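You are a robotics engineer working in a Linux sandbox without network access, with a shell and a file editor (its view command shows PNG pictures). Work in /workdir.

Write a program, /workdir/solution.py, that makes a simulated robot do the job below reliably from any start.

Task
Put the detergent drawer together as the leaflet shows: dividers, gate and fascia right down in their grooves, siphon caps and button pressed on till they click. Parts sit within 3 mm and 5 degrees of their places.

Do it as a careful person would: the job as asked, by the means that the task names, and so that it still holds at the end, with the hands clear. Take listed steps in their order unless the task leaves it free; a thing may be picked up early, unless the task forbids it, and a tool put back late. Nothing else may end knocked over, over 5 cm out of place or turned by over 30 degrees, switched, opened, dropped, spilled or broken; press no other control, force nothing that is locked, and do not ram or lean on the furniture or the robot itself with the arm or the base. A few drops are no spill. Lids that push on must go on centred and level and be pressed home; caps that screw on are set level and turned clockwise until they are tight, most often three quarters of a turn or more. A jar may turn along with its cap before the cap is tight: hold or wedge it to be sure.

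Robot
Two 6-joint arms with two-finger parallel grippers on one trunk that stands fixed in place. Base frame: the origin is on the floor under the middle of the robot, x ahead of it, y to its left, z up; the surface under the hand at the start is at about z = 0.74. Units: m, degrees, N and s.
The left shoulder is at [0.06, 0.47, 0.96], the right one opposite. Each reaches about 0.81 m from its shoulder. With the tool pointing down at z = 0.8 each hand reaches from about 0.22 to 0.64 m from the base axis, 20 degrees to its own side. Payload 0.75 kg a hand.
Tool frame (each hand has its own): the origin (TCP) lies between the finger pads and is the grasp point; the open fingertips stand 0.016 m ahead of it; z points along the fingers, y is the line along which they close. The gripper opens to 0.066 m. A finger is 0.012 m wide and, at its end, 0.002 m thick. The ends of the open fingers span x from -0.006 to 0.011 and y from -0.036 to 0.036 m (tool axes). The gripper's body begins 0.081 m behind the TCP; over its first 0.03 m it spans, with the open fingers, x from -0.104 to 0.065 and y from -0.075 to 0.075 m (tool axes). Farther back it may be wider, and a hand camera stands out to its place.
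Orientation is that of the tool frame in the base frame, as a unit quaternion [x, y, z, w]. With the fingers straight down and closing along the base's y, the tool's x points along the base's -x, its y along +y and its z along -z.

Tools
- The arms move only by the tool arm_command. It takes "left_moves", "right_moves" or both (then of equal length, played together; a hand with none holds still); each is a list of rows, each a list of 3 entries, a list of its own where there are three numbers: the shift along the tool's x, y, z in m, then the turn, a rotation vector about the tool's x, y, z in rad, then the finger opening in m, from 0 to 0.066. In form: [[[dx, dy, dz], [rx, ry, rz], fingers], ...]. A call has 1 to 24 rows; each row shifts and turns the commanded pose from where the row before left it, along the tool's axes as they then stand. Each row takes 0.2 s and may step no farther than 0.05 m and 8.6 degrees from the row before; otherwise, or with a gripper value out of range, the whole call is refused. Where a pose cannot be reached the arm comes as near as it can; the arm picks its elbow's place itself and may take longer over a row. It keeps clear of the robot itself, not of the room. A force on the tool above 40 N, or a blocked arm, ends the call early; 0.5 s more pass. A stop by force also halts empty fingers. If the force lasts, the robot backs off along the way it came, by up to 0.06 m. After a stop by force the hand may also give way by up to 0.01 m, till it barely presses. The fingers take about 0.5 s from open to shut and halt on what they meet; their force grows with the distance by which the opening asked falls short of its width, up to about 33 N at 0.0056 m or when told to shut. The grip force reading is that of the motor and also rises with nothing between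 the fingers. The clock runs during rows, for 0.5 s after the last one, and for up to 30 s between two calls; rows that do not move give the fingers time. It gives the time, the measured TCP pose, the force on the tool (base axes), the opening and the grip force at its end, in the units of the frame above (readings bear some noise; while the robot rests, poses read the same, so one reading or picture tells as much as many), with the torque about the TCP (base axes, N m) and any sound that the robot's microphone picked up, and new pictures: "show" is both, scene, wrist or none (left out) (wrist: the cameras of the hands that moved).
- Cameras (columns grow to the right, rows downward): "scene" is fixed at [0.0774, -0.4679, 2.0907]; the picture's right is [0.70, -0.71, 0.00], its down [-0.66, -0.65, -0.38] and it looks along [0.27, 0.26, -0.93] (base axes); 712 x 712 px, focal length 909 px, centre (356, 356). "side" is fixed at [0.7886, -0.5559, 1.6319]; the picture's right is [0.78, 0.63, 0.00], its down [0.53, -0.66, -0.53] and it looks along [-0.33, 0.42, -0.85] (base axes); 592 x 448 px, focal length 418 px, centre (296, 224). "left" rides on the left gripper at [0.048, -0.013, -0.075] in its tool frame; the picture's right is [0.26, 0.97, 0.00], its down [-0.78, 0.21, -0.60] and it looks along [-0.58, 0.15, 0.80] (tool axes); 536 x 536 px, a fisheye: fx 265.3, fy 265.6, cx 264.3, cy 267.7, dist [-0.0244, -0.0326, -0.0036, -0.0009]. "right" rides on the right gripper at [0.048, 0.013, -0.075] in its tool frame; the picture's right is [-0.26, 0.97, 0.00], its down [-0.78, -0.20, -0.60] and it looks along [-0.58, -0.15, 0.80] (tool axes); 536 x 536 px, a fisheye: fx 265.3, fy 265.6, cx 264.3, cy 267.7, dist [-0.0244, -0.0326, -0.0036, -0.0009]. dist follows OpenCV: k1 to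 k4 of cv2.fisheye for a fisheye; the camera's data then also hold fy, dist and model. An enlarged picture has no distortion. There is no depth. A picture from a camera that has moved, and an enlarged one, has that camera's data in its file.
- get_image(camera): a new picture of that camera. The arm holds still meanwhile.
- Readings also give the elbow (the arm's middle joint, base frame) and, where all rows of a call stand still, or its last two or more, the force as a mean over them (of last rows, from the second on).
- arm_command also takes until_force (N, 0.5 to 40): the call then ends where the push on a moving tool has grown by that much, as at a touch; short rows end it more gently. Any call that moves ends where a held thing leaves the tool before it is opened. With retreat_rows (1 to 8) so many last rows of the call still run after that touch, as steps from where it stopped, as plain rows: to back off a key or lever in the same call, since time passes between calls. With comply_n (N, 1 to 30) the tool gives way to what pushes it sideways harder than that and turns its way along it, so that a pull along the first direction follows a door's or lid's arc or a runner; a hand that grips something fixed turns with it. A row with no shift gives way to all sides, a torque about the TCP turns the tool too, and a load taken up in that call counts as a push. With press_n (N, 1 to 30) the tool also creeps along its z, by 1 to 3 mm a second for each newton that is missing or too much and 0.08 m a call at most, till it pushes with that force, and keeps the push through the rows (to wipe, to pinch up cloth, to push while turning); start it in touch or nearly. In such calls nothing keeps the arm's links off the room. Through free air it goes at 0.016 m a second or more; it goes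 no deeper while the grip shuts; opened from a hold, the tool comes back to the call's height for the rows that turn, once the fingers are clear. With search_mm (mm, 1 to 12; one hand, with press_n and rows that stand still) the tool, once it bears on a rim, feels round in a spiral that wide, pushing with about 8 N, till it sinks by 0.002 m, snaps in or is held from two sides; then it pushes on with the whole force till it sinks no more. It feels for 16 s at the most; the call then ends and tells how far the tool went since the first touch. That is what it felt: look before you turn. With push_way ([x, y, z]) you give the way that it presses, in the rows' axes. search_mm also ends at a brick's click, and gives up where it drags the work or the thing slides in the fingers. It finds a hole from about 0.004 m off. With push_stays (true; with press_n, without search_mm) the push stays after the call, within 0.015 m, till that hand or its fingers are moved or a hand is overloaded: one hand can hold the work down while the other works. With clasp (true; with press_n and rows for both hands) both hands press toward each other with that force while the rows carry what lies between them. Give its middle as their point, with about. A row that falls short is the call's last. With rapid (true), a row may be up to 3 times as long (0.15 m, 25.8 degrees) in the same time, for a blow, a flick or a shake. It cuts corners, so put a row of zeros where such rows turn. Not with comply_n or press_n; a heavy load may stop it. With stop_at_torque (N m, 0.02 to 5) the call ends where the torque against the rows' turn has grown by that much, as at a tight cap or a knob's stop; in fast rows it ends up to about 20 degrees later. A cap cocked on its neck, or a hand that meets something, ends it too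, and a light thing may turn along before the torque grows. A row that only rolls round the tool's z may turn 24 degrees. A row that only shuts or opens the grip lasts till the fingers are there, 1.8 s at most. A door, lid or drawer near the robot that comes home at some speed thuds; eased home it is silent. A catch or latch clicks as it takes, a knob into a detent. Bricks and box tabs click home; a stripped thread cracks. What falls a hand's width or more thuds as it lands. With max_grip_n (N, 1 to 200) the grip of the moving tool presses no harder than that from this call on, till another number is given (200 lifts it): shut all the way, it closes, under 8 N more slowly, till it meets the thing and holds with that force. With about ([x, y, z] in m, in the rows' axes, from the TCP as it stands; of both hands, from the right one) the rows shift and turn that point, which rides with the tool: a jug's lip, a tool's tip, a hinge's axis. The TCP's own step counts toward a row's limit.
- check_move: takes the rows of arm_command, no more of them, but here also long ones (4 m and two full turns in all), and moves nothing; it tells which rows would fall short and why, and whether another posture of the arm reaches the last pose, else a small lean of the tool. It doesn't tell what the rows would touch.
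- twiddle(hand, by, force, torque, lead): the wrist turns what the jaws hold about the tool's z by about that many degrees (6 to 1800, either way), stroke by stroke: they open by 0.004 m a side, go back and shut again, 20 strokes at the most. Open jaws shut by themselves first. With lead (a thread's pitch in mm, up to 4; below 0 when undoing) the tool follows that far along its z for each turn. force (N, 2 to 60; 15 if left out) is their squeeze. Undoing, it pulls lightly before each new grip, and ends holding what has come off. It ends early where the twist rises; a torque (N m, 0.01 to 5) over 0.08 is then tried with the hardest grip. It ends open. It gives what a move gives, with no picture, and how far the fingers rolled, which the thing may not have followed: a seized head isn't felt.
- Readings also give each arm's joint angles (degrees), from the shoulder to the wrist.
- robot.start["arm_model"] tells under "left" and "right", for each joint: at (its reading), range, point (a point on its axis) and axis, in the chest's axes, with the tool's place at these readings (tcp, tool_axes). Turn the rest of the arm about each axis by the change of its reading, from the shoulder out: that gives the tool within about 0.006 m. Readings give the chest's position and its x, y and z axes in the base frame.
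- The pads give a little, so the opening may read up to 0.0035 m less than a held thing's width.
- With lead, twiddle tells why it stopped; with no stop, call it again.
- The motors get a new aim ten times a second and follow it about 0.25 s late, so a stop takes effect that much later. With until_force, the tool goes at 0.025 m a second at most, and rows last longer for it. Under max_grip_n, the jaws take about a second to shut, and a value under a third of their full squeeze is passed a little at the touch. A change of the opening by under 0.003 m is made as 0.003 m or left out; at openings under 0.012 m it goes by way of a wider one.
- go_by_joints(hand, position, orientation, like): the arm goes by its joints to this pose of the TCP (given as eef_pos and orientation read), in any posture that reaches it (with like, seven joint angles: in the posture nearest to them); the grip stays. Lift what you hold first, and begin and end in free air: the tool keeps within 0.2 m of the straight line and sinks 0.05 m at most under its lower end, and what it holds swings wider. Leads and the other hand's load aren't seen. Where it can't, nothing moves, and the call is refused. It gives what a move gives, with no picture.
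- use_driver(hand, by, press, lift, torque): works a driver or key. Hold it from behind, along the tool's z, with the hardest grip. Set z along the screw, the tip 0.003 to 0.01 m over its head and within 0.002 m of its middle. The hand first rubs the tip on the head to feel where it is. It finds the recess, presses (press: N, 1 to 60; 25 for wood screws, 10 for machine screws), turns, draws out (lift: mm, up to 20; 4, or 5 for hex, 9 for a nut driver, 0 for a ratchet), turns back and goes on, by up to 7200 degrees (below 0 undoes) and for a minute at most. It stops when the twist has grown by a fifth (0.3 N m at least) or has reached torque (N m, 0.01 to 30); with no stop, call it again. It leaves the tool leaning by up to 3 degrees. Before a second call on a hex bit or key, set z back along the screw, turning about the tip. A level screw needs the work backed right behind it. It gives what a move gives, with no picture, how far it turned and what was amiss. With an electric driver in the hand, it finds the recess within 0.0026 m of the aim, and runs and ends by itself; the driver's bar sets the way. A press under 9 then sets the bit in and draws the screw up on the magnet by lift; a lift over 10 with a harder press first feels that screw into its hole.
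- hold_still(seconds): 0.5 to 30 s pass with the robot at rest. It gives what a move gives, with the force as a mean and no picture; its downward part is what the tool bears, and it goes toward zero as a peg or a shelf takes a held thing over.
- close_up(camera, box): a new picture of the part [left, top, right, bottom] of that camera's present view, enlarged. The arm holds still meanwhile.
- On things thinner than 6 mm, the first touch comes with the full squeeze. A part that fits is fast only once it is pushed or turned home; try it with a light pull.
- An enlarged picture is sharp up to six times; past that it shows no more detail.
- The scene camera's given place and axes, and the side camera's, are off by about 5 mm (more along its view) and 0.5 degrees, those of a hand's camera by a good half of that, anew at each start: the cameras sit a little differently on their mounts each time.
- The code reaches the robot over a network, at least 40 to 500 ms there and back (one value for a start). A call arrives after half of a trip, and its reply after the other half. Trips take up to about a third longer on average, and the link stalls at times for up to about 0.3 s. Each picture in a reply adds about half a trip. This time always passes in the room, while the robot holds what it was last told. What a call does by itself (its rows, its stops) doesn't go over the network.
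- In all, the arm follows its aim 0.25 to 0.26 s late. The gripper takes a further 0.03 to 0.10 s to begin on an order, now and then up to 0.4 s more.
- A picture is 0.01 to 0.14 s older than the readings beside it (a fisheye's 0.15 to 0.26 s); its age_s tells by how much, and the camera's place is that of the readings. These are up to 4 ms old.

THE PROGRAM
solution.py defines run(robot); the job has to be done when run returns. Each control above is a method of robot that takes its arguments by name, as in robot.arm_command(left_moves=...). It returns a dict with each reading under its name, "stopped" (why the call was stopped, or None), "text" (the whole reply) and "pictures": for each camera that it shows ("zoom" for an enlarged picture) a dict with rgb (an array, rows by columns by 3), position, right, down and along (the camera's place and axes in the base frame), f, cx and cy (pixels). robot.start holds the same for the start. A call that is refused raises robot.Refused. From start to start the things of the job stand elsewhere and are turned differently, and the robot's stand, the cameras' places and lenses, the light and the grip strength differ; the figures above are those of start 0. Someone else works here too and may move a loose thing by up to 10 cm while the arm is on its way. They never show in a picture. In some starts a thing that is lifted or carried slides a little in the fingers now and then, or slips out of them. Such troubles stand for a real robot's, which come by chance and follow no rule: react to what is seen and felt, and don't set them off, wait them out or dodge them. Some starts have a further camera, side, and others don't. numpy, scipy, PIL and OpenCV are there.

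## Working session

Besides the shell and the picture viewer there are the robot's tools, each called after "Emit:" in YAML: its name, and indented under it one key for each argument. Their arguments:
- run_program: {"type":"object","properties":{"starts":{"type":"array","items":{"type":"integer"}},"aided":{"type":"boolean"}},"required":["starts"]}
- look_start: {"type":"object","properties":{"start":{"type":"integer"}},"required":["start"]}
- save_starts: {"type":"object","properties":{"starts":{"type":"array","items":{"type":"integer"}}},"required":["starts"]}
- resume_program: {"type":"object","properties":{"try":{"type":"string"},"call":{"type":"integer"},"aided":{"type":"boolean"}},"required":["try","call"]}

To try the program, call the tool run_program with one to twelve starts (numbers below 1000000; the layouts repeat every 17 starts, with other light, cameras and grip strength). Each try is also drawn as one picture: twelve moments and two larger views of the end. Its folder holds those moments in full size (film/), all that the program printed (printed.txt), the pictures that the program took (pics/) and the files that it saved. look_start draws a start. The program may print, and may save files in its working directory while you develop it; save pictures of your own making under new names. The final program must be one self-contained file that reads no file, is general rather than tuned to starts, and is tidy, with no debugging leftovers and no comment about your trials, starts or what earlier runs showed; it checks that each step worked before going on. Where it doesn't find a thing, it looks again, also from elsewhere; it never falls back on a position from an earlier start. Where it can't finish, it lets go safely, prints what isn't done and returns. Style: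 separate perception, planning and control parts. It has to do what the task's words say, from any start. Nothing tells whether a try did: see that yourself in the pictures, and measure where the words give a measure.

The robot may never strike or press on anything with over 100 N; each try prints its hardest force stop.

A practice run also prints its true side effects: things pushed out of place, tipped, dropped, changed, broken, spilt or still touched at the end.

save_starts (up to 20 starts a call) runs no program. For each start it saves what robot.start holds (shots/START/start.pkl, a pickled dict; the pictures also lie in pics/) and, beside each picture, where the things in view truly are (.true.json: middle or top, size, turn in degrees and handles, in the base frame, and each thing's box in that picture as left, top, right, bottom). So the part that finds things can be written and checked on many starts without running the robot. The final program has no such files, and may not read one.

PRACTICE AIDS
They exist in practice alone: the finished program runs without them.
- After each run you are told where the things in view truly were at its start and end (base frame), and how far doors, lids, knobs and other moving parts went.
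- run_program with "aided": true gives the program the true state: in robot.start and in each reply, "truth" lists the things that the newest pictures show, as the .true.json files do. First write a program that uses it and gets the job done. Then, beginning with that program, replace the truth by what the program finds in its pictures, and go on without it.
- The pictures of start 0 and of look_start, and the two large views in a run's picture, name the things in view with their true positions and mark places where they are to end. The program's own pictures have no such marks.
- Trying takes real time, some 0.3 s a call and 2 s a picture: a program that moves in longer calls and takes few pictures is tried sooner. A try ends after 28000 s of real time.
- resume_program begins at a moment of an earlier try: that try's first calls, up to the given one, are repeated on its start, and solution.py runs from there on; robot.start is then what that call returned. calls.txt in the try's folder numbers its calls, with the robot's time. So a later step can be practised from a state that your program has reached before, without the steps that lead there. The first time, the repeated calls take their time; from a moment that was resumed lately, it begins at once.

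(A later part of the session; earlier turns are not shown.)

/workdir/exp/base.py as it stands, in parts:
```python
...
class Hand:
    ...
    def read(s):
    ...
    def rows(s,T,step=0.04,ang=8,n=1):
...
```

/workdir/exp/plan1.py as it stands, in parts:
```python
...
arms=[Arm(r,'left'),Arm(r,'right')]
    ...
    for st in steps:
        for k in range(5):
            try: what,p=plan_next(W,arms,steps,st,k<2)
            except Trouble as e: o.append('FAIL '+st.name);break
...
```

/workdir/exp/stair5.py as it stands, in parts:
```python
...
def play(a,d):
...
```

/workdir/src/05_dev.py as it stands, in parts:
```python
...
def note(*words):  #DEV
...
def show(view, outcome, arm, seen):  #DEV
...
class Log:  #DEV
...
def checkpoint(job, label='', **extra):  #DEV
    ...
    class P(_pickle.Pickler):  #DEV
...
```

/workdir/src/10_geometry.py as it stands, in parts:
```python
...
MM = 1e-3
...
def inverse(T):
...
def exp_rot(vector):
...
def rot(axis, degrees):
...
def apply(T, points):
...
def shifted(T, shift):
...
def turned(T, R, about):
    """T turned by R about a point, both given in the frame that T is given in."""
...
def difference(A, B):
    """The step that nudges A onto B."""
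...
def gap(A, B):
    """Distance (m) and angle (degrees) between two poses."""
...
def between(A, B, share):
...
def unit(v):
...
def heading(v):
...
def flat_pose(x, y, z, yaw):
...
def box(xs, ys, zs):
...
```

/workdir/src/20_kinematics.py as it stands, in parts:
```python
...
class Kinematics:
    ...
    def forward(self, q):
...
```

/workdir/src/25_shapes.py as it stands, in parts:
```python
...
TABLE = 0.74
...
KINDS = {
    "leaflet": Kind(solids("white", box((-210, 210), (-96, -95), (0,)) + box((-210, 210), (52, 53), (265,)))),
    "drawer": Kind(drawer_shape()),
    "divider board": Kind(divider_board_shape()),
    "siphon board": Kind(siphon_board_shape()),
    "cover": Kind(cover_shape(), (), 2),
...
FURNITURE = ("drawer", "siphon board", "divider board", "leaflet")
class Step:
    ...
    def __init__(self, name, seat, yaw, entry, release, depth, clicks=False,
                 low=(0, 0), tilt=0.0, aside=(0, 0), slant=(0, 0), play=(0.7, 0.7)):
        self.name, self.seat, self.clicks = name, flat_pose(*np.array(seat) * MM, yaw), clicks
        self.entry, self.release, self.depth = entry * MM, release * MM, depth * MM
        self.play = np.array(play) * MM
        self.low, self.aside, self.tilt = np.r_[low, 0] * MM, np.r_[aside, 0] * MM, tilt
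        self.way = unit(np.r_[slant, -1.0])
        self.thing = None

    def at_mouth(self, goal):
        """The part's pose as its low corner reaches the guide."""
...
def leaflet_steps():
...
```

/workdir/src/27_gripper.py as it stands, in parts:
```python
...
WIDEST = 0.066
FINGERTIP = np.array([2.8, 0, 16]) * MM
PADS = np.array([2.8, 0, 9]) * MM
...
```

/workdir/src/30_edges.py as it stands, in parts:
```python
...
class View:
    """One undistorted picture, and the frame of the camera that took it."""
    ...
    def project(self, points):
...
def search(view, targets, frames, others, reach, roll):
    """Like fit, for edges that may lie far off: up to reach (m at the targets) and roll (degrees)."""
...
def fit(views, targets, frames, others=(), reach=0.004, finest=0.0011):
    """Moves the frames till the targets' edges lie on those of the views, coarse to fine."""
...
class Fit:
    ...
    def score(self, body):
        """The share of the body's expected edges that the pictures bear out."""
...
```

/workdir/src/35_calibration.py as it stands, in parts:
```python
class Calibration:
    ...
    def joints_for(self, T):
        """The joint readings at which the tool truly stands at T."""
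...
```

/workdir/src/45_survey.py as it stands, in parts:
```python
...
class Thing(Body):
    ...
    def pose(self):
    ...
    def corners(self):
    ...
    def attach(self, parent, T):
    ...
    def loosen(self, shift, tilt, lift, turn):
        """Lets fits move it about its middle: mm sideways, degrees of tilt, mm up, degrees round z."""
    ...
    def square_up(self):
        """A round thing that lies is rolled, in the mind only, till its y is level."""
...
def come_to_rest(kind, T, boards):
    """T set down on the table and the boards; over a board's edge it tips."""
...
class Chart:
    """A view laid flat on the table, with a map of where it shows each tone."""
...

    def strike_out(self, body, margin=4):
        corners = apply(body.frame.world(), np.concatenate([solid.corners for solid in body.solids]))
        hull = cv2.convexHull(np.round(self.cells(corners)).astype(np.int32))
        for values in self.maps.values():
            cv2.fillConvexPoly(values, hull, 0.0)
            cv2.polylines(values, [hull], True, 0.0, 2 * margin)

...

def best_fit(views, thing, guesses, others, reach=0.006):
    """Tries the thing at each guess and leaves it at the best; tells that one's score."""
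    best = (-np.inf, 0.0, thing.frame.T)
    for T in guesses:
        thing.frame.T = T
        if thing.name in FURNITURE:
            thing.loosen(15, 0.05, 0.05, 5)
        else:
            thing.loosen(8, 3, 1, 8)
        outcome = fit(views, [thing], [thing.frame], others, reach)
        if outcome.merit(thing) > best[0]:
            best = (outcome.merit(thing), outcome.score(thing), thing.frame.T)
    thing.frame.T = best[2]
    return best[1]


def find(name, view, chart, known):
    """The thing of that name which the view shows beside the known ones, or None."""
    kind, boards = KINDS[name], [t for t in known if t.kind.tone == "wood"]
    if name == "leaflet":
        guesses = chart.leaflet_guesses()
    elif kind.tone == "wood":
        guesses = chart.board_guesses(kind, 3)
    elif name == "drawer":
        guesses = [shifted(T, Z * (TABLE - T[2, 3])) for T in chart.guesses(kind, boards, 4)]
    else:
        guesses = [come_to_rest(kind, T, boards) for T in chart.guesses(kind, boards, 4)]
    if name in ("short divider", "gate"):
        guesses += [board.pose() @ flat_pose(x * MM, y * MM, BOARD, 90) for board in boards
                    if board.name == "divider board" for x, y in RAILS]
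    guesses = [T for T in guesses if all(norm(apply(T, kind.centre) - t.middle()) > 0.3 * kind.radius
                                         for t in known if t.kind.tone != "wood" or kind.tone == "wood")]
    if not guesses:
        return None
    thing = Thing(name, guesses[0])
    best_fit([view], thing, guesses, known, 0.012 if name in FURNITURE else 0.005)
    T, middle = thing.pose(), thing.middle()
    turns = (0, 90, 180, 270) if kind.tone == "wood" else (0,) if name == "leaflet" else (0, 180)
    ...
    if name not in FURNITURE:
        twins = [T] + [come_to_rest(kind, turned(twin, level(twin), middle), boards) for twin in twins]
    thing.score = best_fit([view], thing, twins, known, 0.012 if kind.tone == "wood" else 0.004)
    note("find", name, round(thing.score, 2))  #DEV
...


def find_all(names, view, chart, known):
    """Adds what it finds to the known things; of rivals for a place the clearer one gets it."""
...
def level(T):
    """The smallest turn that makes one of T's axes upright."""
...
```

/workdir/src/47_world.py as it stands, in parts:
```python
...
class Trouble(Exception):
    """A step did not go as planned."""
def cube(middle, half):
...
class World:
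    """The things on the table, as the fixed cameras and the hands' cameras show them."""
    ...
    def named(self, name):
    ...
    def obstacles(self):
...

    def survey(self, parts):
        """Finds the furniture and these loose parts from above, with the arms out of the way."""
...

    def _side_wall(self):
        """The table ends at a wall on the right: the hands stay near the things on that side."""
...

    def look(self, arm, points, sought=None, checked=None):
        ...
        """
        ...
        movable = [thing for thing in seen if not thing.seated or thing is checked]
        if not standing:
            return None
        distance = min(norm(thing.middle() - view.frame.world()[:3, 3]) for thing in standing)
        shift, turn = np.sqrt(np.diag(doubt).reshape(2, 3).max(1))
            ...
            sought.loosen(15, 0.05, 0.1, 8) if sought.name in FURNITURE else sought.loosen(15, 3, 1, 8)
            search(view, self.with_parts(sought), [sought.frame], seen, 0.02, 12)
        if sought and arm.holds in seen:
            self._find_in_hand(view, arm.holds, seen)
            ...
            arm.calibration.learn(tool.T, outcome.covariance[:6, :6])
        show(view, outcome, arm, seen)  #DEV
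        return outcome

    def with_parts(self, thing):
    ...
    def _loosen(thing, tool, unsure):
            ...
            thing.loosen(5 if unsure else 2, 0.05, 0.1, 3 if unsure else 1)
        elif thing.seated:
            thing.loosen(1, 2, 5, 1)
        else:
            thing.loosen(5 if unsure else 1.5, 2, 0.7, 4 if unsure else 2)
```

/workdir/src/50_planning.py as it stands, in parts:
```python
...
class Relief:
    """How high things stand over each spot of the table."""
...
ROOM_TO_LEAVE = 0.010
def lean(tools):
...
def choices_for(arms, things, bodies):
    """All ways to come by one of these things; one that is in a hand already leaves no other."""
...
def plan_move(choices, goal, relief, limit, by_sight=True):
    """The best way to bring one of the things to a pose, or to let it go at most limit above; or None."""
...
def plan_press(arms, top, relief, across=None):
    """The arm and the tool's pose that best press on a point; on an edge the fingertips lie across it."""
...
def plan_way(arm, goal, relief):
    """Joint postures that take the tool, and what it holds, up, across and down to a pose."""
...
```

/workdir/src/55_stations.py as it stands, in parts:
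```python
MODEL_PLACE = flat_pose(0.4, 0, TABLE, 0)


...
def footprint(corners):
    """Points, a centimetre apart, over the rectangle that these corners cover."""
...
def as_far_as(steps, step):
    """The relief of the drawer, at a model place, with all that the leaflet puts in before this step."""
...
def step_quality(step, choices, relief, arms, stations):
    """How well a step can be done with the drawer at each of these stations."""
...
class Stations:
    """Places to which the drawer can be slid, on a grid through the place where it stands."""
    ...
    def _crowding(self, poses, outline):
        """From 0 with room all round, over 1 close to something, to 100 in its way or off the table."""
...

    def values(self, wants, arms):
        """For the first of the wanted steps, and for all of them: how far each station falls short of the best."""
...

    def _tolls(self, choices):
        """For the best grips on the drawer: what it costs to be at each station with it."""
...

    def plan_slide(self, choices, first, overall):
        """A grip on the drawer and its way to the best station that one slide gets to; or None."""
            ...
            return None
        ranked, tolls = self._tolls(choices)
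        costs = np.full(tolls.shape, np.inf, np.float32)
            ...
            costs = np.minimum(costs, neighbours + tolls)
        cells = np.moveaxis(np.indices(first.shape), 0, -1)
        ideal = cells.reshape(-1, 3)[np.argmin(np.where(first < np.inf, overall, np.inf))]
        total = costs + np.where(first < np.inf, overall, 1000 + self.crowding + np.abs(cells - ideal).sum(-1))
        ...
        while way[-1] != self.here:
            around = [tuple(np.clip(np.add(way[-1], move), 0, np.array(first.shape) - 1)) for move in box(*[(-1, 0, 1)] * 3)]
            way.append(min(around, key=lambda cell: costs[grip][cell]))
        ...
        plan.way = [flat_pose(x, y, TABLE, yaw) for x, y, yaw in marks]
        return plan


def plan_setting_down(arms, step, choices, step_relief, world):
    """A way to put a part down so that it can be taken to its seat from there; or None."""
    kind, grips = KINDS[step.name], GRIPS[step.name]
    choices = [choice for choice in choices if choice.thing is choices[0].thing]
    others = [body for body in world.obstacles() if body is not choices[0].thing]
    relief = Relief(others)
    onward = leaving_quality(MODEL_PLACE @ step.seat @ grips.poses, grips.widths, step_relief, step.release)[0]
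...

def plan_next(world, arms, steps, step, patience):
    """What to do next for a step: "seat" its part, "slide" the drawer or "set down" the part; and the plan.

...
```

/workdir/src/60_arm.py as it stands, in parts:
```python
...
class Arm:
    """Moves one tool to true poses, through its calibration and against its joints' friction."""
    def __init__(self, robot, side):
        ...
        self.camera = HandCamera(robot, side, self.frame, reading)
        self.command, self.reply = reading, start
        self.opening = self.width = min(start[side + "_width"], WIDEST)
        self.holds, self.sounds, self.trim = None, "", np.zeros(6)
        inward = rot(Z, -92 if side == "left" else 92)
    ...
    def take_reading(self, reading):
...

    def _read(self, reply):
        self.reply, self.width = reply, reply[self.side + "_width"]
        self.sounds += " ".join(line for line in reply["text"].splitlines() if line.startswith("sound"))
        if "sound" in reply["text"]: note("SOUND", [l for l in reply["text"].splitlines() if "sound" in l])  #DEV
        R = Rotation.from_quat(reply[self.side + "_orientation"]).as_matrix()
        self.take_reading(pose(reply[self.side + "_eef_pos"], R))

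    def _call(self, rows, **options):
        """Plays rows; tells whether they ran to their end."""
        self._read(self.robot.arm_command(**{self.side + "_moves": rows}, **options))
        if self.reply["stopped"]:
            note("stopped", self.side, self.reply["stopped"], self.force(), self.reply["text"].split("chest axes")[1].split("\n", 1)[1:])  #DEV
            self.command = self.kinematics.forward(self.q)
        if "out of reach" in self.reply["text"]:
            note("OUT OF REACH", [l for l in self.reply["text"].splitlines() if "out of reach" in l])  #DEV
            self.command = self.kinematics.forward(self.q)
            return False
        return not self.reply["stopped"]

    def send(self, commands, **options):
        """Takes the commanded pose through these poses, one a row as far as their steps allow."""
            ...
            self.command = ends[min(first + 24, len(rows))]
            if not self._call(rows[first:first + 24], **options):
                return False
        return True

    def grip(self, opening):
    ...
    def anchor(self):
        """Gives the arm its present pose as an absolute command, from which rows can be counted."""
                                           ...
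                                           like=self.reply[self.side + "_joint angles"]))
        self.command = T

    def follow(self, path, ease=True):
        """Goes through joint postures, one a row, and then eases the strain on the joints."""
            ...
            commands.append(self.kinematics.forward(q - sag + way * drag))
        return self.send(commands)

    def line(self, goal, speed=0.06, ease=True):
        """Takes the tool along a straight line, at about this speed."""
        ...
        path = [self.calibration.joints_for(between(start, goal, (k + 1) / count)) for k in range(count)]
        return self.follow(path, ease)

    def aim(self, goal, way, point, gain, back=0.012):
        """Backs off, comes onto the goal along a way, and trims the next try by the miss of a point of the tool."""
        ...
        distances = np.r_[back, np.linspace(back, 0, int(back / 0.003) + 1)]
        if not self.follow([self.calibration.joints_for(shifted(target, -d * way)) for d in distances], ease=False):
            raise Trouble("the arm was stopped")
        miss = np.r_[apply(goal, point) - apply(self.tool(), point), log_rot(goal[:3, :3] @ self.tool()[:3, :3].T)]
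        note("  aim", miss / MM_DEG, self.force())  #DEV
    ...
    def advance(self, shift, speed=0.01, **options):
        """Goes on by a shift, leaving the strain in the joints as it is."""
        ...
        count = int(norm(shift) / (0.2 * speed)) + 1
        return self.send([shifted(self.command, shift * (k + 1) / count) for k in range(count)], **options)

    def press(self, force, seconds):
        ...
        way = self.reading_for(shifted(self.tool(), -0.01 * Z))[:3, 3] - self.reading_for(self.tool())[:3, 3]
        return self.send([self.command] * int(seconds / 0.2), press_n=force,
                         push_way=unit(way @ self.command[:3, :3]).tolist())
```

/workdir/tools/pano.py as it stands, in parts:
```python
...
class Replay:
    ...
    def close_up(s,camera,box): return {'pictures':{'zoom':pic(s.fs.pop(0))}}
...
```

```bash
cd /workdir && python3 - <<'E'
p='src/55_stations.py';s=open(p).read()
a=s.index("    def values(");b=s.index("    def _tolls")
s=s[:a]+'''    def qualities(self, step, choices, relief, arms):
        """How well a step can be done at every third station."""
        chosen = (self.crowding < 100) & (np.indices(self.crowding.shape).sum(0) % 3 == sum(self.here) % 3)
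        chosen[self.here] = True
        quality = np.full(chosen.shape, -np.inf)
        quality[chosen] = step_quality(step, choices, relief, arms, self.poses[chosen])
        if step.name == "fascia":
            crowding = self._crowding(self.poses[chosen], footprint(apply(step.seat, KINDS[step.name].corners)))
            quality[chosen] -= np.where(crowding < 100, crowding, np.inf)
        return quality

'''+s[b:]
a=s.index("    def plan_slide");b=s.index("        ranked, tolls = self._tolls(choices)")
s=s[:a]+'''    def plan_slide(self, choices, qualities):
        """A grip on the drawer, and its way to where the first of the steps can be done and all suit best; or None."""
        if not choices:
            return None
        overall = 0.3 * self.crowding
        for rank, quality in enumerate(q for q in qualities if q.max() > -np.inf):
            overall = overall + (0.85 ** (rank - 1) if rank else 2) * np.clip(quality.max() - quality, 0.7, 5 if rank else 10)
        possible = qualities[0] > -np.inf
'''+s[b:]
s=s.replace("np.indices(first.shape)","np.indices(possible.shape)").replace("np.where(first < np.inf,","np.where(possible,").replace("np.array(first.shape)","np.array(possible.shape)")
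a=s.index("def plan_next")
s=s[:a]+'''def plan_next(world, arms, steps, step, done_before):
    """What to do next for a step: "seat" its part, "slide" the drawer or "set down" the part; and the plan."""
    def want(step):
        loose = [thing for thing in world.named(step.name) if not thing.seated]
        return step, choices_for(arms, loose, world.obstacles()), as_far_as(steps, step), arms

    _, choices, step_relief, _ = wanted = want(step)
    plan = plan_move(choices, world.drawer.pose() @ step.seat, Relief(world.obstacles()), step.release)
    stations = Stations(world)
    quality = stations.qualities(*wanted)
    if not plan:
        quality[stations.here] = -np.inf
    note("next", step.name, plan and round(plan.quality, 1), quality[stations.here].round(1), "best", quality.max().round(1))  #DEV
    if quality.max() < POOR and choices and "set down" not in done_before:
        detour = plan_setting_down(arms, step, choices, step_relief, world)
        if detour and detour.quality > quality.max() + 1.5:
            return "set down", detour
    if quality[stations.here] < quality.max() - 2.5 and not (plan and "slide" in done_before):
        qualities = [quality] + [stations.qualities(*want(later)) for later in steps[steps.index(step) + 1:]]
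        slide = stations.plan_slide(choices_for(arms, [world.drawer], world.obstacles()), qualities)
        if slide:
            return "slide", slide
    if plan:
        return "seat", plan
    detour = plan_setting_down(arms, step, choices, step_relief, world) if choices else None
    if not detour:
        raise Trouble("there is no way to get the %s to its place" % step.name)
    return "set down", detour
'''
s=s.replace("MODEL_PLACE = flat_pose(0.4, 0, TABLE, 0)","MODEL_PLACE = flat_pose(0.4, 0, TABLE, 0)\nPOOR = -7.5")
s=s.replace("""    choices = [choice for choice in choices if choice.thing is choices[0].thing]
    others = [body for body in world.obstacles() if body is not choices[0].thing]
""","""    thing = max(choices, key=lambda choice: choice.quality.max()).thing
    choices = [choice for choice in choices if choice.thing is thing]
    others = [body for body in world.obstacles() if body is not thing]
""")
s=s.replace("""        return plan


def plan_setting_down""","""        return plan


def plan_setting_down""")
open(p,'w').write(s)

p='src/60_arm.py';s=open(p).read()
a=s.index("    def _read(");b=s.index("    def send(")
s=s[:a]+'''    def _read(self, reply):
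        self.reply, self.width = reply, reply[self.side + "_width"]
        self.sounds += " ".join(line for line in reply["text"].splitlines() if line.startswith("heard"))
        if "heard" in reply["text"]: note("SOUND", [l for l in reply["text"].splitlines() if "heard" in l])  #DEV
        R = Rotation.from_quat(reply[self.side + "_orientation"]).as_matrix()
        self.take_reading(pose(reply[self.side + "_eef_pos"], R))

    def _call(self, rows, **options):
        """Plays rows, and raises Trouble unless they ran to their end."""
        self._read(self.robot.arm_command(**{self.side + "_moves": rows}, **options))
        if self.reply["stopped"] or "out of reach" in self.reply["text"]:
            note("STOPPED", self.side, self.reply["stopped"], self.force(), [l for l in self.reply["text"].splitlines() if "reach" in l])  #DEV
            self.command, self.anchored = self.kinematics.forward(self.q), False
            raise Trouble("the %s arm was stopped: %s" % (self.side, self.reply["stopped"] or "out of reach"))

    def has(self, width):
        """Whether the shut fingers hold something about that wide."""
        return max(0.0007, width - 0.0045) < self.width < width + 0.003

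'''+s[b:]
s=s.replace("""            if not self._call(rows[first:first + 24], **options):
                return False
        return True
""","""            self._call(rows[first:first + 24], **options)
""")
s=s.replace("        self.command = T\n","        self.command, self.anchored = T, True\n")
s=s.replace("self.command, self.reply = reading, start","self.command, self.anchored, self.reply = reading, False, start")
s=s.replace("        return self.send(commands)","        self.send(commands)").replace("        return self.follow(path, ease)","        self.follow(path, ease)")
s=s.replace("""        if not self.follow([self.calibration.joints_for(shifted(target, -d * way)) for d in distances], ease=False):
            raise Trouble("the arm was stopped")
""","""        self.follow([self.calibration.joints_for(shifted(target, -d * way)) for d in distances], ease=False)
""")
s=s.replace("        return self.send([shifted","        self.send([shifted")
s=s.replace("""        return self.send([self.command] * int(seconds / 0.2), press_n=force,
                         push_way""","""        self.anchored = False
        self.send([self.command] * int(seconds / 0.2), press_n=force,
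                  push_way""")
open(p,'w').write(s)

p='src/47_world.py';s=open(p).read()
a=s.index("    def survey(");b=s.index("    def _side_wall")
s=s[:a]+'''    def survey(self, parts, zoom=3):
        """Finds the furniture and these loose parts from above, with the arms out of the way."""
        view = self.camera.view(self.REGION, zoom)
        chart = Chart(view)
        found = self._find_drawer(view, chart)
        find_all(FURNITURE[1:3], view, chart, found)
        if self.edge is None:
            for thing in found:
                thing.loosen(15, 0.02, 0.02, 3)
            fit([view], found, [view.frame] + [thing.frame for thing in found], reach=0.003)
            chart = Chart(view)
            chart.strike_out(found[0])
            self.edge = chart.edge
        cloth = chart.cloth()
        if cloth:
            chart.strike_out(cloth)
        found += [thing for thing in self.things if thing.held]
        self._find_loose(view, chart, found, list(FURNITURE[3:]) + parts)
        if not self.fixtures:
            self.fixtures = [self._side_wall()] + [cloth] * bool(cloth)
        note("survey", [(t.name, round(t.score, 2)) for t in found])  #DEV

    def _find_drawer(self, view, chart):
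        """The drawer, and what is in it."""
        if not self.named("drawer"):
            found = []
            find_all(["drawer"], view, chart, found)
            if not found:
                raise Trouble("the drawer is not to be seen")
            return found
        drawer, parts = self.drawer, self.with_parts(self.drawer)[1:]
        white = chart.maps["white"]
        chart.maps["white"] = np.maximum(white, chart.maps["blue"] * any(part.name == "cover" for part in parts))
        guesses = [shifted(T, Z * (TABLE - T[2, 3])) for T in chart.guesses(drawer.kind, [], 3)]
        guesses += [T @ pose(rotation=rot(Z, 180)) for T in guesses]
        chart.maps["white"] = white
        drawer.score = best_fit([view], drawer, [drawer.pose()] + guesses, [], 0.012, parts)
        if drawer.score < 0.25:
            raise Trouble("the drawer is not to be seen")
        chart.strike_out(drawer, tones=("white", "grey"))
        for part in parts:
            chart.strike_out(part, 3)
        return [drawer] + parts

    def _find_loose(self, view, chart, known, names):
        """Makes the known things, and those of these names that the view shows beside them, all there is."""
        missing = [name for name in KINDS for _ in range(names.count(name) - [t.name for t in known].count(name))]
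        find_all(missing, view, chart, known)
        self.things = known
        for thing in known:
            if thing.frame.parent is None:
                thing.square_up()

'''+s[b:]
s=s.replace("""            search(view, self.with_parts(sought), [sought.frame], seen, 0.02, 12)
""","""            search(view, [t for t in self.with_parts(sought) if t in seen], [sought.frame], seen, 0.02, 12)
            if sought.name not in FURNITURE and sought.frame.parent is None:
                sought.square_up()
                best_fit([view], sought, [sought.pose()] + rivals(sought, self.boards), seen, 0.003)
""")
s=s.replace("""        elif thing.seated:
            thing.loosen(1, 2, 5, 1)
""","""        elif thing.seated:
            thing.loosen(*((2, 1, 4, 2) if thing.name == "cover" else (0.35, 1, 5, 0.7)))
""")
s=s.replace("""        if not standing:
            return None
""","""        for thing in self.things:
            thing.score = 0.0
        if not standing:
            return
""")
s=s.replace("""        show(view, outcome, arm, seen)  #DEV
        return outcome
""","""        show(view, outcome, arm, seen)  #DEV
""")
open(p,'w').write(s)

p='src/45_survey.py';s=open(p).read()
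s=s.replace("def strike_out(self, body, margin=4):","def strike_out(self, body, margin=4, tones=None):")
s=s.replace("        for values in self.maps.values():\n","        for values in map(self.maps.get, tones or self.maps):\n")
a=s.index("def best_fit");b=s.index("def find(")
s=s[:a]+'''def best_fit(views, thing, guesses, others, reach=0.006, riders=()):
    """Tries the thing at each guess and leaves it at the best; tells that one's score."""
    best, bodies = (-np.inf, 0.0, thing.frame.T), [thing, *riders]
    for T in guesses:
        thing.frame.T = T
        if thing.name in FURNITURE:
            thing.loosen(15, 0.05, 0.05, 5)
        else:
            thing.loosen(8, 3, 1, 8)
        outcome = fit(views, bodies, [thing.frame], others, reach)
        merit = sum(map(outcome.merit, bodies))
        if merit > best[0]:
            best = (merit, outcome.score(thing), thing.frame.T)
    thing.frame.T = best[2]
    return best[1]


def rivals(thing, boards):
    """Poses of a loose part that look much like its present one: levelled, end for end, rolled over."""
    T, middle = thing.pose(), thing.middle()
    poses = [turned(T, rot(Z, turn), middle) for turn in (0, 180)]
    if thing.name == "button":
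        poses += [turned(P, rot(P[:3, 2], 90), middle) for P in poses]
    return [come_to_rest(thing.kind, turned(P, level(P), middle), boards) for P in poses]


'''+s[b:]
s=s.replace("""        twins = [T] + [come_to_rest(kind, turned(twin, level(twin), middle), boards) for twin in twins]
""","""        twins = [T] + rivals(thing, boards)
""")
open(p,'w').write(s)
E
cat > src/70_job.py <<'E'
# ======================================================================================
# Control: the job
# ======================================================================================

CLEARLY_SEEN = 0.28


class Job:
    def __init__(self, robot):
        self.robot, self.world = robot, World(robot)
        self.arms = [Arm(robot, "left"), Arm(robot, "right")]
        self.steps = leaflet_steps()

    # ---- getting about ----

    def go(self, arm, goal):
        """Takes one tool to a pose, with the other one out of the way."""
        for other in self.arms:
            if other is not arm and goal is not arm.rest:
                self.park(other)
        arm.trim = np.zeros(6)
        arm.follow(plan_way(arm, goal, Relief(self.world.obstacles())))

    def park(self, arm):
        if gap(arm.tool(), arm.rest)[0] > 0.04:
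            self.go(arm, arm.rest)

    def find_mount(self, arm):
        views, widths = [], []
        for opening in (0.02, 0.045):
            arm.grip(opening)
            views.append(arm.camera.view(apply(arm.tool(), box((-0.02, 0.02), (-0.035, 0.035), (0, 0.02))), arm.width))
            widths.append(arm.width)
        arm.camera.find_mount(views, widths)

    def see(self, arm, points, thing, **options):
        """Looks, and makes sure that a thing is there."""
        self.world.look(arm, points, **options)
        if thing.score < CLEARLY_SEEN and not options.get("sought"):
            self.world.look(arm, points, sought=thing, **options)
        if thing.score < CLEARLY_SEEN:
            raise Trouble("the %s is not where it was" % thing.name)

    # ---- taking and letting go ----

    def inspect(self, plan):
        """Has a close look at what is to be taken."""
        arm, thing = plan.arm, plan.thing
        arm.grip(WIDEST)
        self.go(arm, shifted(thing.pose() @ plan.grip, 0.07 * Z))
        self.see(arm, cube(apply(thing.pose(), plan.grip[:3, 3]), 0.1), thing, sought=thing)
        thing.square_up()

    def take(self, plan):
        """Shuts the fingers on a thing."""
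        arm, thing, world = plan.arm, plan.thing, self.world
        note("take", thing.name, arm.side, round(plan.quality, 2), "lean", lean(thing.pose() @ plan.grip).round(), plan.grip[:3, 3] / MM, plan.width, plan.room)  #DEV

        def grip(height=0.0):
            return shifted(thing.pose() @ plan.grip, height * Z)

        def look(**options):
            self.see(arm, cube(apply(grip(), FINGERTIP), 0.035), thing, **options)

        if gap(arm.tool(), grip(0.07))[1] > 5:
            self.go(arm, grip(0.07))
        arm.grip(plan.width + plan.room)
        arm.line(grip(0.028))
        look(sought=thing)
        clear = max(thing.corners()[:, 2].max() - apply(grip(), FINGERTIP)[2], 0.004) + 0.004
        arm.aim(grip(min(clear, 0.018)), -Z, FINGERTIP, 0.8)
        look()
        for tries in range(8):
            arm.aim(grip(), -Z, FINGERTIP, 0.6)
            miss = difference(arm.tool() @ pose(FINGERTIP), grip() @ pose(FINGERTIP))[:3]
            if np.abs(miss).max() < (1.1 + tries / 6) * MM:
                break
        arm.grip(0)
        note("gripped", miss / MM, arm.width)  #DEV
        if not arm.has(plan.width):
            arm.grip(plan.width + plan.room)
            raise Trouble("the fingers missed the %s" % thing.name)
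        held = inverse(arm.tool()) @ thing.pose()
        held = turned(held, exp_rot(np.cross(held[:3, :3] @ plan.grip[:3, 1], Y)), PADS)
        thing.attach(arm.frame, shifted(held, -Y * apply(held, apply(plan.grip, PADS))[1]))
        thing.held, thing.may_seat, arm.holds, arm.held_width = True, plan.seats, thing, plan.width

    def pick_up(self, plan):
        arm, thing = plan.arm, plan.thing
        self.take(plan)
        arm.line(shifted(arm.tool(), 0.04 * Z), 0.04)
        self.world.look(arm, thing.corners(), sought=thing)
        if not arm.has(plan.width):
            raise Trouble("the %s slipped from the fingers" % thing.name)

    def let_go(self, arm, parent=None):
        """Opens the fingers and lifts them off; what they held is then fixed to the parent frame."""
        thing = arm.holds
        T = thing.pose() if parent is None else inverse(parent.world()) @ thing.pose()
        thing.attach(parent, T)
        thing.held, arm.holds = False, None
        arm.grip(arm.held_width + ROOM_TO_LEAVE)
        arm.line(shifted(arm.tool(), 0.035 * Z))

    # ---- the three kinds of move ----

    def slide(self, plan):
        """Slides the drawer along the table."""
        arm, drawer = plan.arm, plan.thing
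        note("slide to", plan.goal[:2, 3], heading(plan.goal[:3, 0]), len(plan.way))  #DEV
        self.take(plan)
        start = drawer.pose()
        tools = [shifted(T, 0.0015 * Z) @ inverse(drawer.frame.T) for T in [start] + plan.way[1:]]
        arm.follow([arm.calibration.joints_for(between(a, b, share)) for a, b in zip(tools, tools[1:]) for share in (1 / 3, 2 / 3, 1)])
        self.let_go(arm)
        drawer.frame.T = flat_pose(*drawer.pose()[:2, 3], TABLE, heading(drawer.pose()[:3, 0]))
        arm.grip(WIDEST)
        self.see(arm, drawer.corners(), drawer, sought=drawer)
        note("slid to", drawer.pose()[:2, 3], heading(drawer.pose()[:3, 0]))  #DEV

    def set_down(self, plan):
        """Puts the held part on the table, to take it anew."""
        arm, thing, world = plan.arm, plan.thing, self.world
        note("set down at", plan.goal[:3, 3], plan.goal[2, :3])  #DEV

        def tool(height):
            return shifted(plan.goal, height * Z) @ inverse(thing.frame.T)

        self.go(arm, tool(0.03))
        world.look(arm, cube(thing.middle() - 0.03 * Z, 0.1), sought=thing)
        arm.aim(tool(0.006), -Z, FINGERTIP, 0.9)
        arm.aim(tool(-0.001), -Z, FINGERTIP, 0.0, back=0.009)
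        self.let_go(arm)
        thing.frame.T = come_to_rest(thing.kind, turned(thing.pose(), level(thing.pose()), thing.middle()), world.boards)
        arm.grip(WIDEST)
        self.see(arm, cube(thing.middle(), 0.1), thing, sought=thing)
        thing.square_up()

    def insert(self, step, plan):
        """Starts the held part in its guide, slides it down as far as the fingers have room, and lets go."""
        arm, thing, world, drawer = plan.arm, plan.thing, self.world, self.world.drawer
        goal = inverse(drawer.pose()) @ plan.goal
        mouth, feet = step.at_mouth(goal), step.feet(goal)

        def tool_for(T, back=0.0):
            return drawer.pose() @ shifted(T, -back * step.way) @ inverse(thing.frame.T)

        def feet_from(T):
            return apply(inverse(drawer.pose()) @ thing.pose(), feet) - apply(T, feet)

        def off_line():
            """How far the feet, going on as they are, would miss their marks, in shares of the play."""
            misses = feet_from(mouth)
            return np.abs((misses - misses[:, 2:] / step.way[2] * step.way)[:, :2] / step.play).max()

        def look(**options):
            guide = apply(drawer.pose() @ goal, thing.kind.corners)
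            self.see(arm, np.vstack([thing.corners(), guide, cube(guide.mean(0), 0.04)]), drawer, **options)
            note("rel", (feet_from(goal) - step.entry * Z).ravel() / MM, round(off_line(), 1))  #DEV

        self.go(arm, tool_for(mouth, 0.035))
        look(sought=drawer)
        checkpoint(self, "hover", plan=plan)  #DEV
        for _ in range(5):
            way, pivot = drawer.pose()[:3, :3] @ step.way, apply(thing.frame.T, feet.mean(0))
            arm.aim(tool_for(mouth, 0.009), way, pivot, 0.9)
            look()
            for tries in range(14):
                arm.aim(tool_for(mouth, 0.003 / -way[2]), way, pivot, 0.45)
                if off_line() < 1 + tries / 14:
                    look()
                    if off_line() < 1.15 + tries / 14:
                        break
            arm.advance(way * (feet_from(mouth)[0, 2] + step.depth) / -way[2])
            look(sought=drawer)
            if step.entry - 0.0015 < feet_from(goal)[:, 2].max() < step.entry + 0.001:
                arm.advance(-0.003 * Z)
                look()
            if feet_from(goal)[:, 2].max() < step.entry - 0.0015 and np.abs(feet_from(goal)[:, :2]).max() < 0.0035:
                break
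            arm.line(shifted(arm.tool(), 0.02 * Z), 0.03)
            arm.line(tool_for(mouth, 0.035))
            look(sought=drawer)
        else:
            raise Trouble("the %s does not enter its guide" % step.name)
        around = Relief(world.obstacles())
        rise = max(around.rise(tool_for(goal)[None], plan.width + room, 2)[0] for room in (0, ROOM_TO_LEAVE))
        arm.line(tool_for(shifted(goal, Z * np.clip(rise, step.rests_at + 0.0005, step.release))), 0.02)
        look(sought=drawer)
        note("down", rise, arm.force())  #DEV
        self.let_go(arm, drawer.frame)
        thing.frame.T, thing.seated, step.thing, step.goal = goal, True, thing, goal
        checkpoint(self, "released", plan=plan)  #DEV

    # ---- making sure ----

    def off_seat(self, arm, step):
        """Looks at a part in the drawer; tells how far it is from its seat: sideways and at its highest corner."""
        thing, world = step.thing, self.world
        thing.frame.T = step.goal
        self.see(arm, cube(thing.middle(), 0.06), world.drawer, sought=world.drawer, checked=thing)
        moves = apply(thing.frame.T, thing.kind.corners) - apply(step.goal, thing.kind.corners)
        note("off seat", thing.name, round(thing.score, 2), moves.mean(0) / MM, moves[:, 2].max() / MM)  #DEV
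        return norm(moves.mean(0)[:2]), moves[:, 2].max()

    def press(self, step):
        """Pushes a part down onto its seat with the shut fingertips."""
        world, thing = self.world, step.thing

        def top():
            return apply(thing.pose(), thing.kind.top)

        def over(height):
            return shifted(tool, top() + height * Z - apply(tool, FINGERTIP))

        arm, tool = plan_press(self.arms, top(), Relief(world.obstacles()), None if step.clicks else thing.pose()[:3, 1])
        if not arm:
            raise Trouble("the %s is out of reach" % thing.name)
        self.go(arm, over(0.035))
        arm.grip(0)
        self.off_seat(arm, step)
        arm.aim(over(0.012), -Z, FINGERTIP, 0.8)
        self.see(arm, cube(top(), 0.05), world.drawer)
        for tries in range(6):
            arm.aim(over(0.004), -Z, FINGERTIP, 0.6)
            if norm((apply(arm.tool(), FINGERTIP) - top())[:2]) < (1.3 + tries / 3) * MM:
                break
        arm.sounds = ""
        before = apply(arm.tool(), FINGERTIP)  #DEV
        for force in (9, 16, 23, 30) if step.clicks else (6,):
            arm.press(force, 2)
            note("pressed", force, lean(tool).round(), (apply(arm.tool(), FINGERTIP) - before) / MM, arm.force())  #DEV
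            step.clicked |= "snap" in arm.sounds or "click" in arm.sounds
            if step.clicked:
                break
        arm.advance(0.05 * Z, 0.05)
        arm.anchor()
        arm.line(over(0.035))
        return arm

    def secure(self, arm, step):
        """Checks the part that was put in, and presses it home if it needs that."""
        for _ in range(3):
            aside, above = self.off_seat(arm, step)
            if step.clicked or not step.clicks and step.thing.score > 0.2 and aside < 0.002 and above < 0.002:
                step.thing.frame.T, step.done = step.goal, True
                return
            arm = self.press(step)
        raise Trouble("the %s is not right down" % step.name)

    # ---- the whole ----

    def do(self, step):
        world, done = self.world, []
        while len(done) < 8:
            what, plan = plan_next(world, self.arms, self.steps, step, done)
            done.append(what)
            if what == "slide":
                self.inspect(plan)
                self.slide(plan)
                continue
            limit = step.release if what == "seat" else 0.002
            for stage in (self.inspect, self.pick_up) if not plan.arm.holds else ():
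                stage(plan)
                goal = world.drawer.pose() @ step.seat if what == "seat" else plan.goal
                others = [body for body in world.obstacles() if body is not plan.thing]
                choices = choices_for([plan.arm], [plan.thing], world.obstacles())
                plan = plan_move(choices, goal, Relief(others), limit, what == "seat")
                if not plan:
                    break
            if plan and what == "set down":
                self.set_down(plan)
            elif plan:
                self.insert(step, plan)
                self.secure(plan.arm, step)
                checkpoint(self, "done " + step.name)  #DEV
                return
        raise Trouble("the %s does not get to its place" % step.name)

    def prepare(self):
        for arm in self.arms:
            arm.anchor()
            self.find_mount(arm)
            self.park(arm)
        self.world.survey([step.name for step in self.steps])
E
python3 - <<'E'
p='/workdir/src/25_shapes.py';s=open(p).read()
s=s.replace("        self.thing = None\n","        self.rests_at = 0.002 * clicks\n        self.thing, self.goal, self.clicked, self.done = None, None, False, False\n")
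open(p,'w').write(s)
p='/workdir/src/60_arm.py';s=open(p).read()
s=s.replace("self.holds, self.sounds, self.trim = None, \"\", np.zeros(6)","self.holds, self.held_width, self.sounds, self.trim = None, 0.0, \"\", np.zeros(6)")
open(p,'w').write(s)
E
cat > exp/e20.py <<'E'
def run(robot):
    robot=Log(robot);J=Job(robot);W=J.world
    J.prepare()
    checkpoint(J,'surveyed')
    # underside of the cover
    a=J.arms[1];c=W.named('cover')[0]
    what,plan=plan_next(W,J.arms,J.steps,J.steps[6],['slide','set down'])
    J.inspect(plan);J.pick_up(plan)
    a.line(shifted(a.tool(),0.15*Z))
    eye=W.camera.frame.world()[:3,3];p=np.array([0.42,-0.15,1.2])
    for k,tilt in enumerate((0,50,85)):
        z=unit(eye-p);y=unit(np.cross(z,X));R=np.c_[np.cross(y,z),y,z]
        Rc=np.c_[R[:,0],-R[:,1],-R[:,2]];Rc=rot(Rc[:,0] if k else Z,-tilt)@Rc
        for flip in (0,180):
            T=pose(p,Rc@rot(Z,flip))@inverse(c.frame.T)
            try:
                a._read(robot.go_by_joints(hand='right',position=T[:3,3].tolist(),orientation=Rotation.from_matrix(T[:3,:3]).as_quat().tolist()));break
            except robot.Refused as e: print(e)
        v=View(robot.start['pictures']['scene'],W.camera.frame);u=v.project(c.middle())
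        robot.close_up(camera='scene',box=[int(x) for x in np.r_[u-100,u+100]])
E
tools/mk.sh exp/e20.py; sed -i 's/what,p=plan_next(W,arms,steps,st,k<2)/what,p=plan_next(W,arms,steps,st,hist);hist.append(what)/; s/        for k in range(5):/        hist=[]\n        for k in range(5):/' exp/plan1.py; timeout 500 python3 exp/plan1.py 18 25 26 | tr -d '\n' | sed 's/start/\n/g; s/  */ /g'
```

```text
18 [ 0.47 -0.04] 58 | lon:r-2.0/15 sho:l-2.2/30 sho:l-2.0/15 <slide r [ 0.38 -0.04] -91 up1 n16 q-4.5> gat:l-1.4/14 cap:r-4.0/36 <set down r [ 0.51 -0.26] -85 up0 n0 q-1.8> cap:r-3.5/37 cov:r-2.7/43 <set down r [ 0.5 -0.29] 0 up0 n0 q-4.0> but:r-3.8/45 fas:l-1.4/15 16.4s
25 [ 0.44 -0. ] -99 | lon:r-1.4/14 sho:l-1.8/21 <slide l [0.32 0.01] -89 up1 n9 q-4.8> sho:l-1.6/14 gat:l-1.0/0 cap:r-3.4/43 <set down r [ 0.58 -0.31] 4 up0 n0 q-1.8> cap:r-3.5/37 cov:r-2.9/23 but:r-2.8/36 fas:l-1.4/22 14.7s
26 [ 0.43 -0.04] 8 | lon:r-1.3/15 sho:l-1.3/15 sho:l-3.2/22 gat:l-2.6/37 <set down r [ 0.41 -0.18] 49 up0 n0 q-1.0> cap:r-4.4/37 <set down r [ 0.44 -0.21] -112 up0 n0 q-2.2> <slide r [ 0.4 -0.02] -71 up1 n9 q-3.6> cap:r-7.6/39 cov:r-2.7/35 but:r-5.8/46 fas:l-1.4/22 15.8s
```

Emit:
run_program:
  starts: [8]
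  aided: true

```text
start 8: the program ran to its end; ended at 80 s after 44 calls; force stops 0; side effects: dd cover is still touched; picture: runs/026_start8/film.png
truly, at the start (base frame, m): detergent drawer middle [0.449, -0.004, 0.764], turned -99.0 degrees; long divider middle [0.477, -0.29, 0.771], turned -88.0 degrees; short divider middle [0.42, 0.249, 0.771], turned -89.0 degrees; short divider middle [0.421, 0.184, 0.771], turned -89.0 degrees; liquid gate middle [0.31, 0.215, 0.776], turned -89.0 degrees; softener cover middle [0.393, -0.221, 0.759], turned 90.0 degrees; drawer fascia middle [0.369, 0.316, 0.784], turned -89.0 degrees; siphon cap middle [0.295, -0.18, 0.757], turned -47.0 degrees; siphon cap middle [0.296, -0.282, 0.757], turned 143.0 degrees; release button middle [0.404, -0.403, 0.757], turned -68.0 degrees; divider board middle [0.37, 0.254, 0.75], turned -89.0 degrees; drawer leaflet middle [0.679, 0.007, 0.873], turned -92.0 degrees; yellow t-shirt middle [0.625, 0.514, 0.775], its own corners (two of the hem, then the upper outer ends) [[0.63, 0.594, 0.742], [0.648, 0.518, 0.741], [0.527, 0.497, 0.741], [0.698, 0.574, 0.743]], the middle of its top edge [0.572, 0.422, 0.742], 17% lying open; siphon board middle [0.392, -0.293, 0.751], turned -88.0 degrees
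truly, at the end (base frame, m): detergent drawer middle [0.449, -0.004, 0.764], turned -99.0 degrees; long divider middle [0.477, -0.29, 0.771], turned -88.0 degrees; short divider middle [0.42, 0.249, 0.771], turned -89.0 degrees; short divider middle [0.421, 0.184, 0.771], turned -89.0 degrees; liquid gate middle [0.31, 0.215, 0.776], turned -89.0 degrees; softener cover middle [0.429, -0.163, 1.193], turned 5.0 degrees; drawer fascia middle [0.369, 0.316, 0.784], turned -89.0 degrees; siphon cap middle [0.296, -0.179, 0.757], turned 28.0 degrees; siphon cap middle [0.297, -0.281, 0.757], turned 60.0 degrees; release button middle [0.404, -0.402, 0.757], turned -68.0 degrees
it found no way there; nothing moved
it found no way there; nothing moved
it found no way there; nothing moved
it found no way there; nothing moved
it found no way there; nothing moved
```

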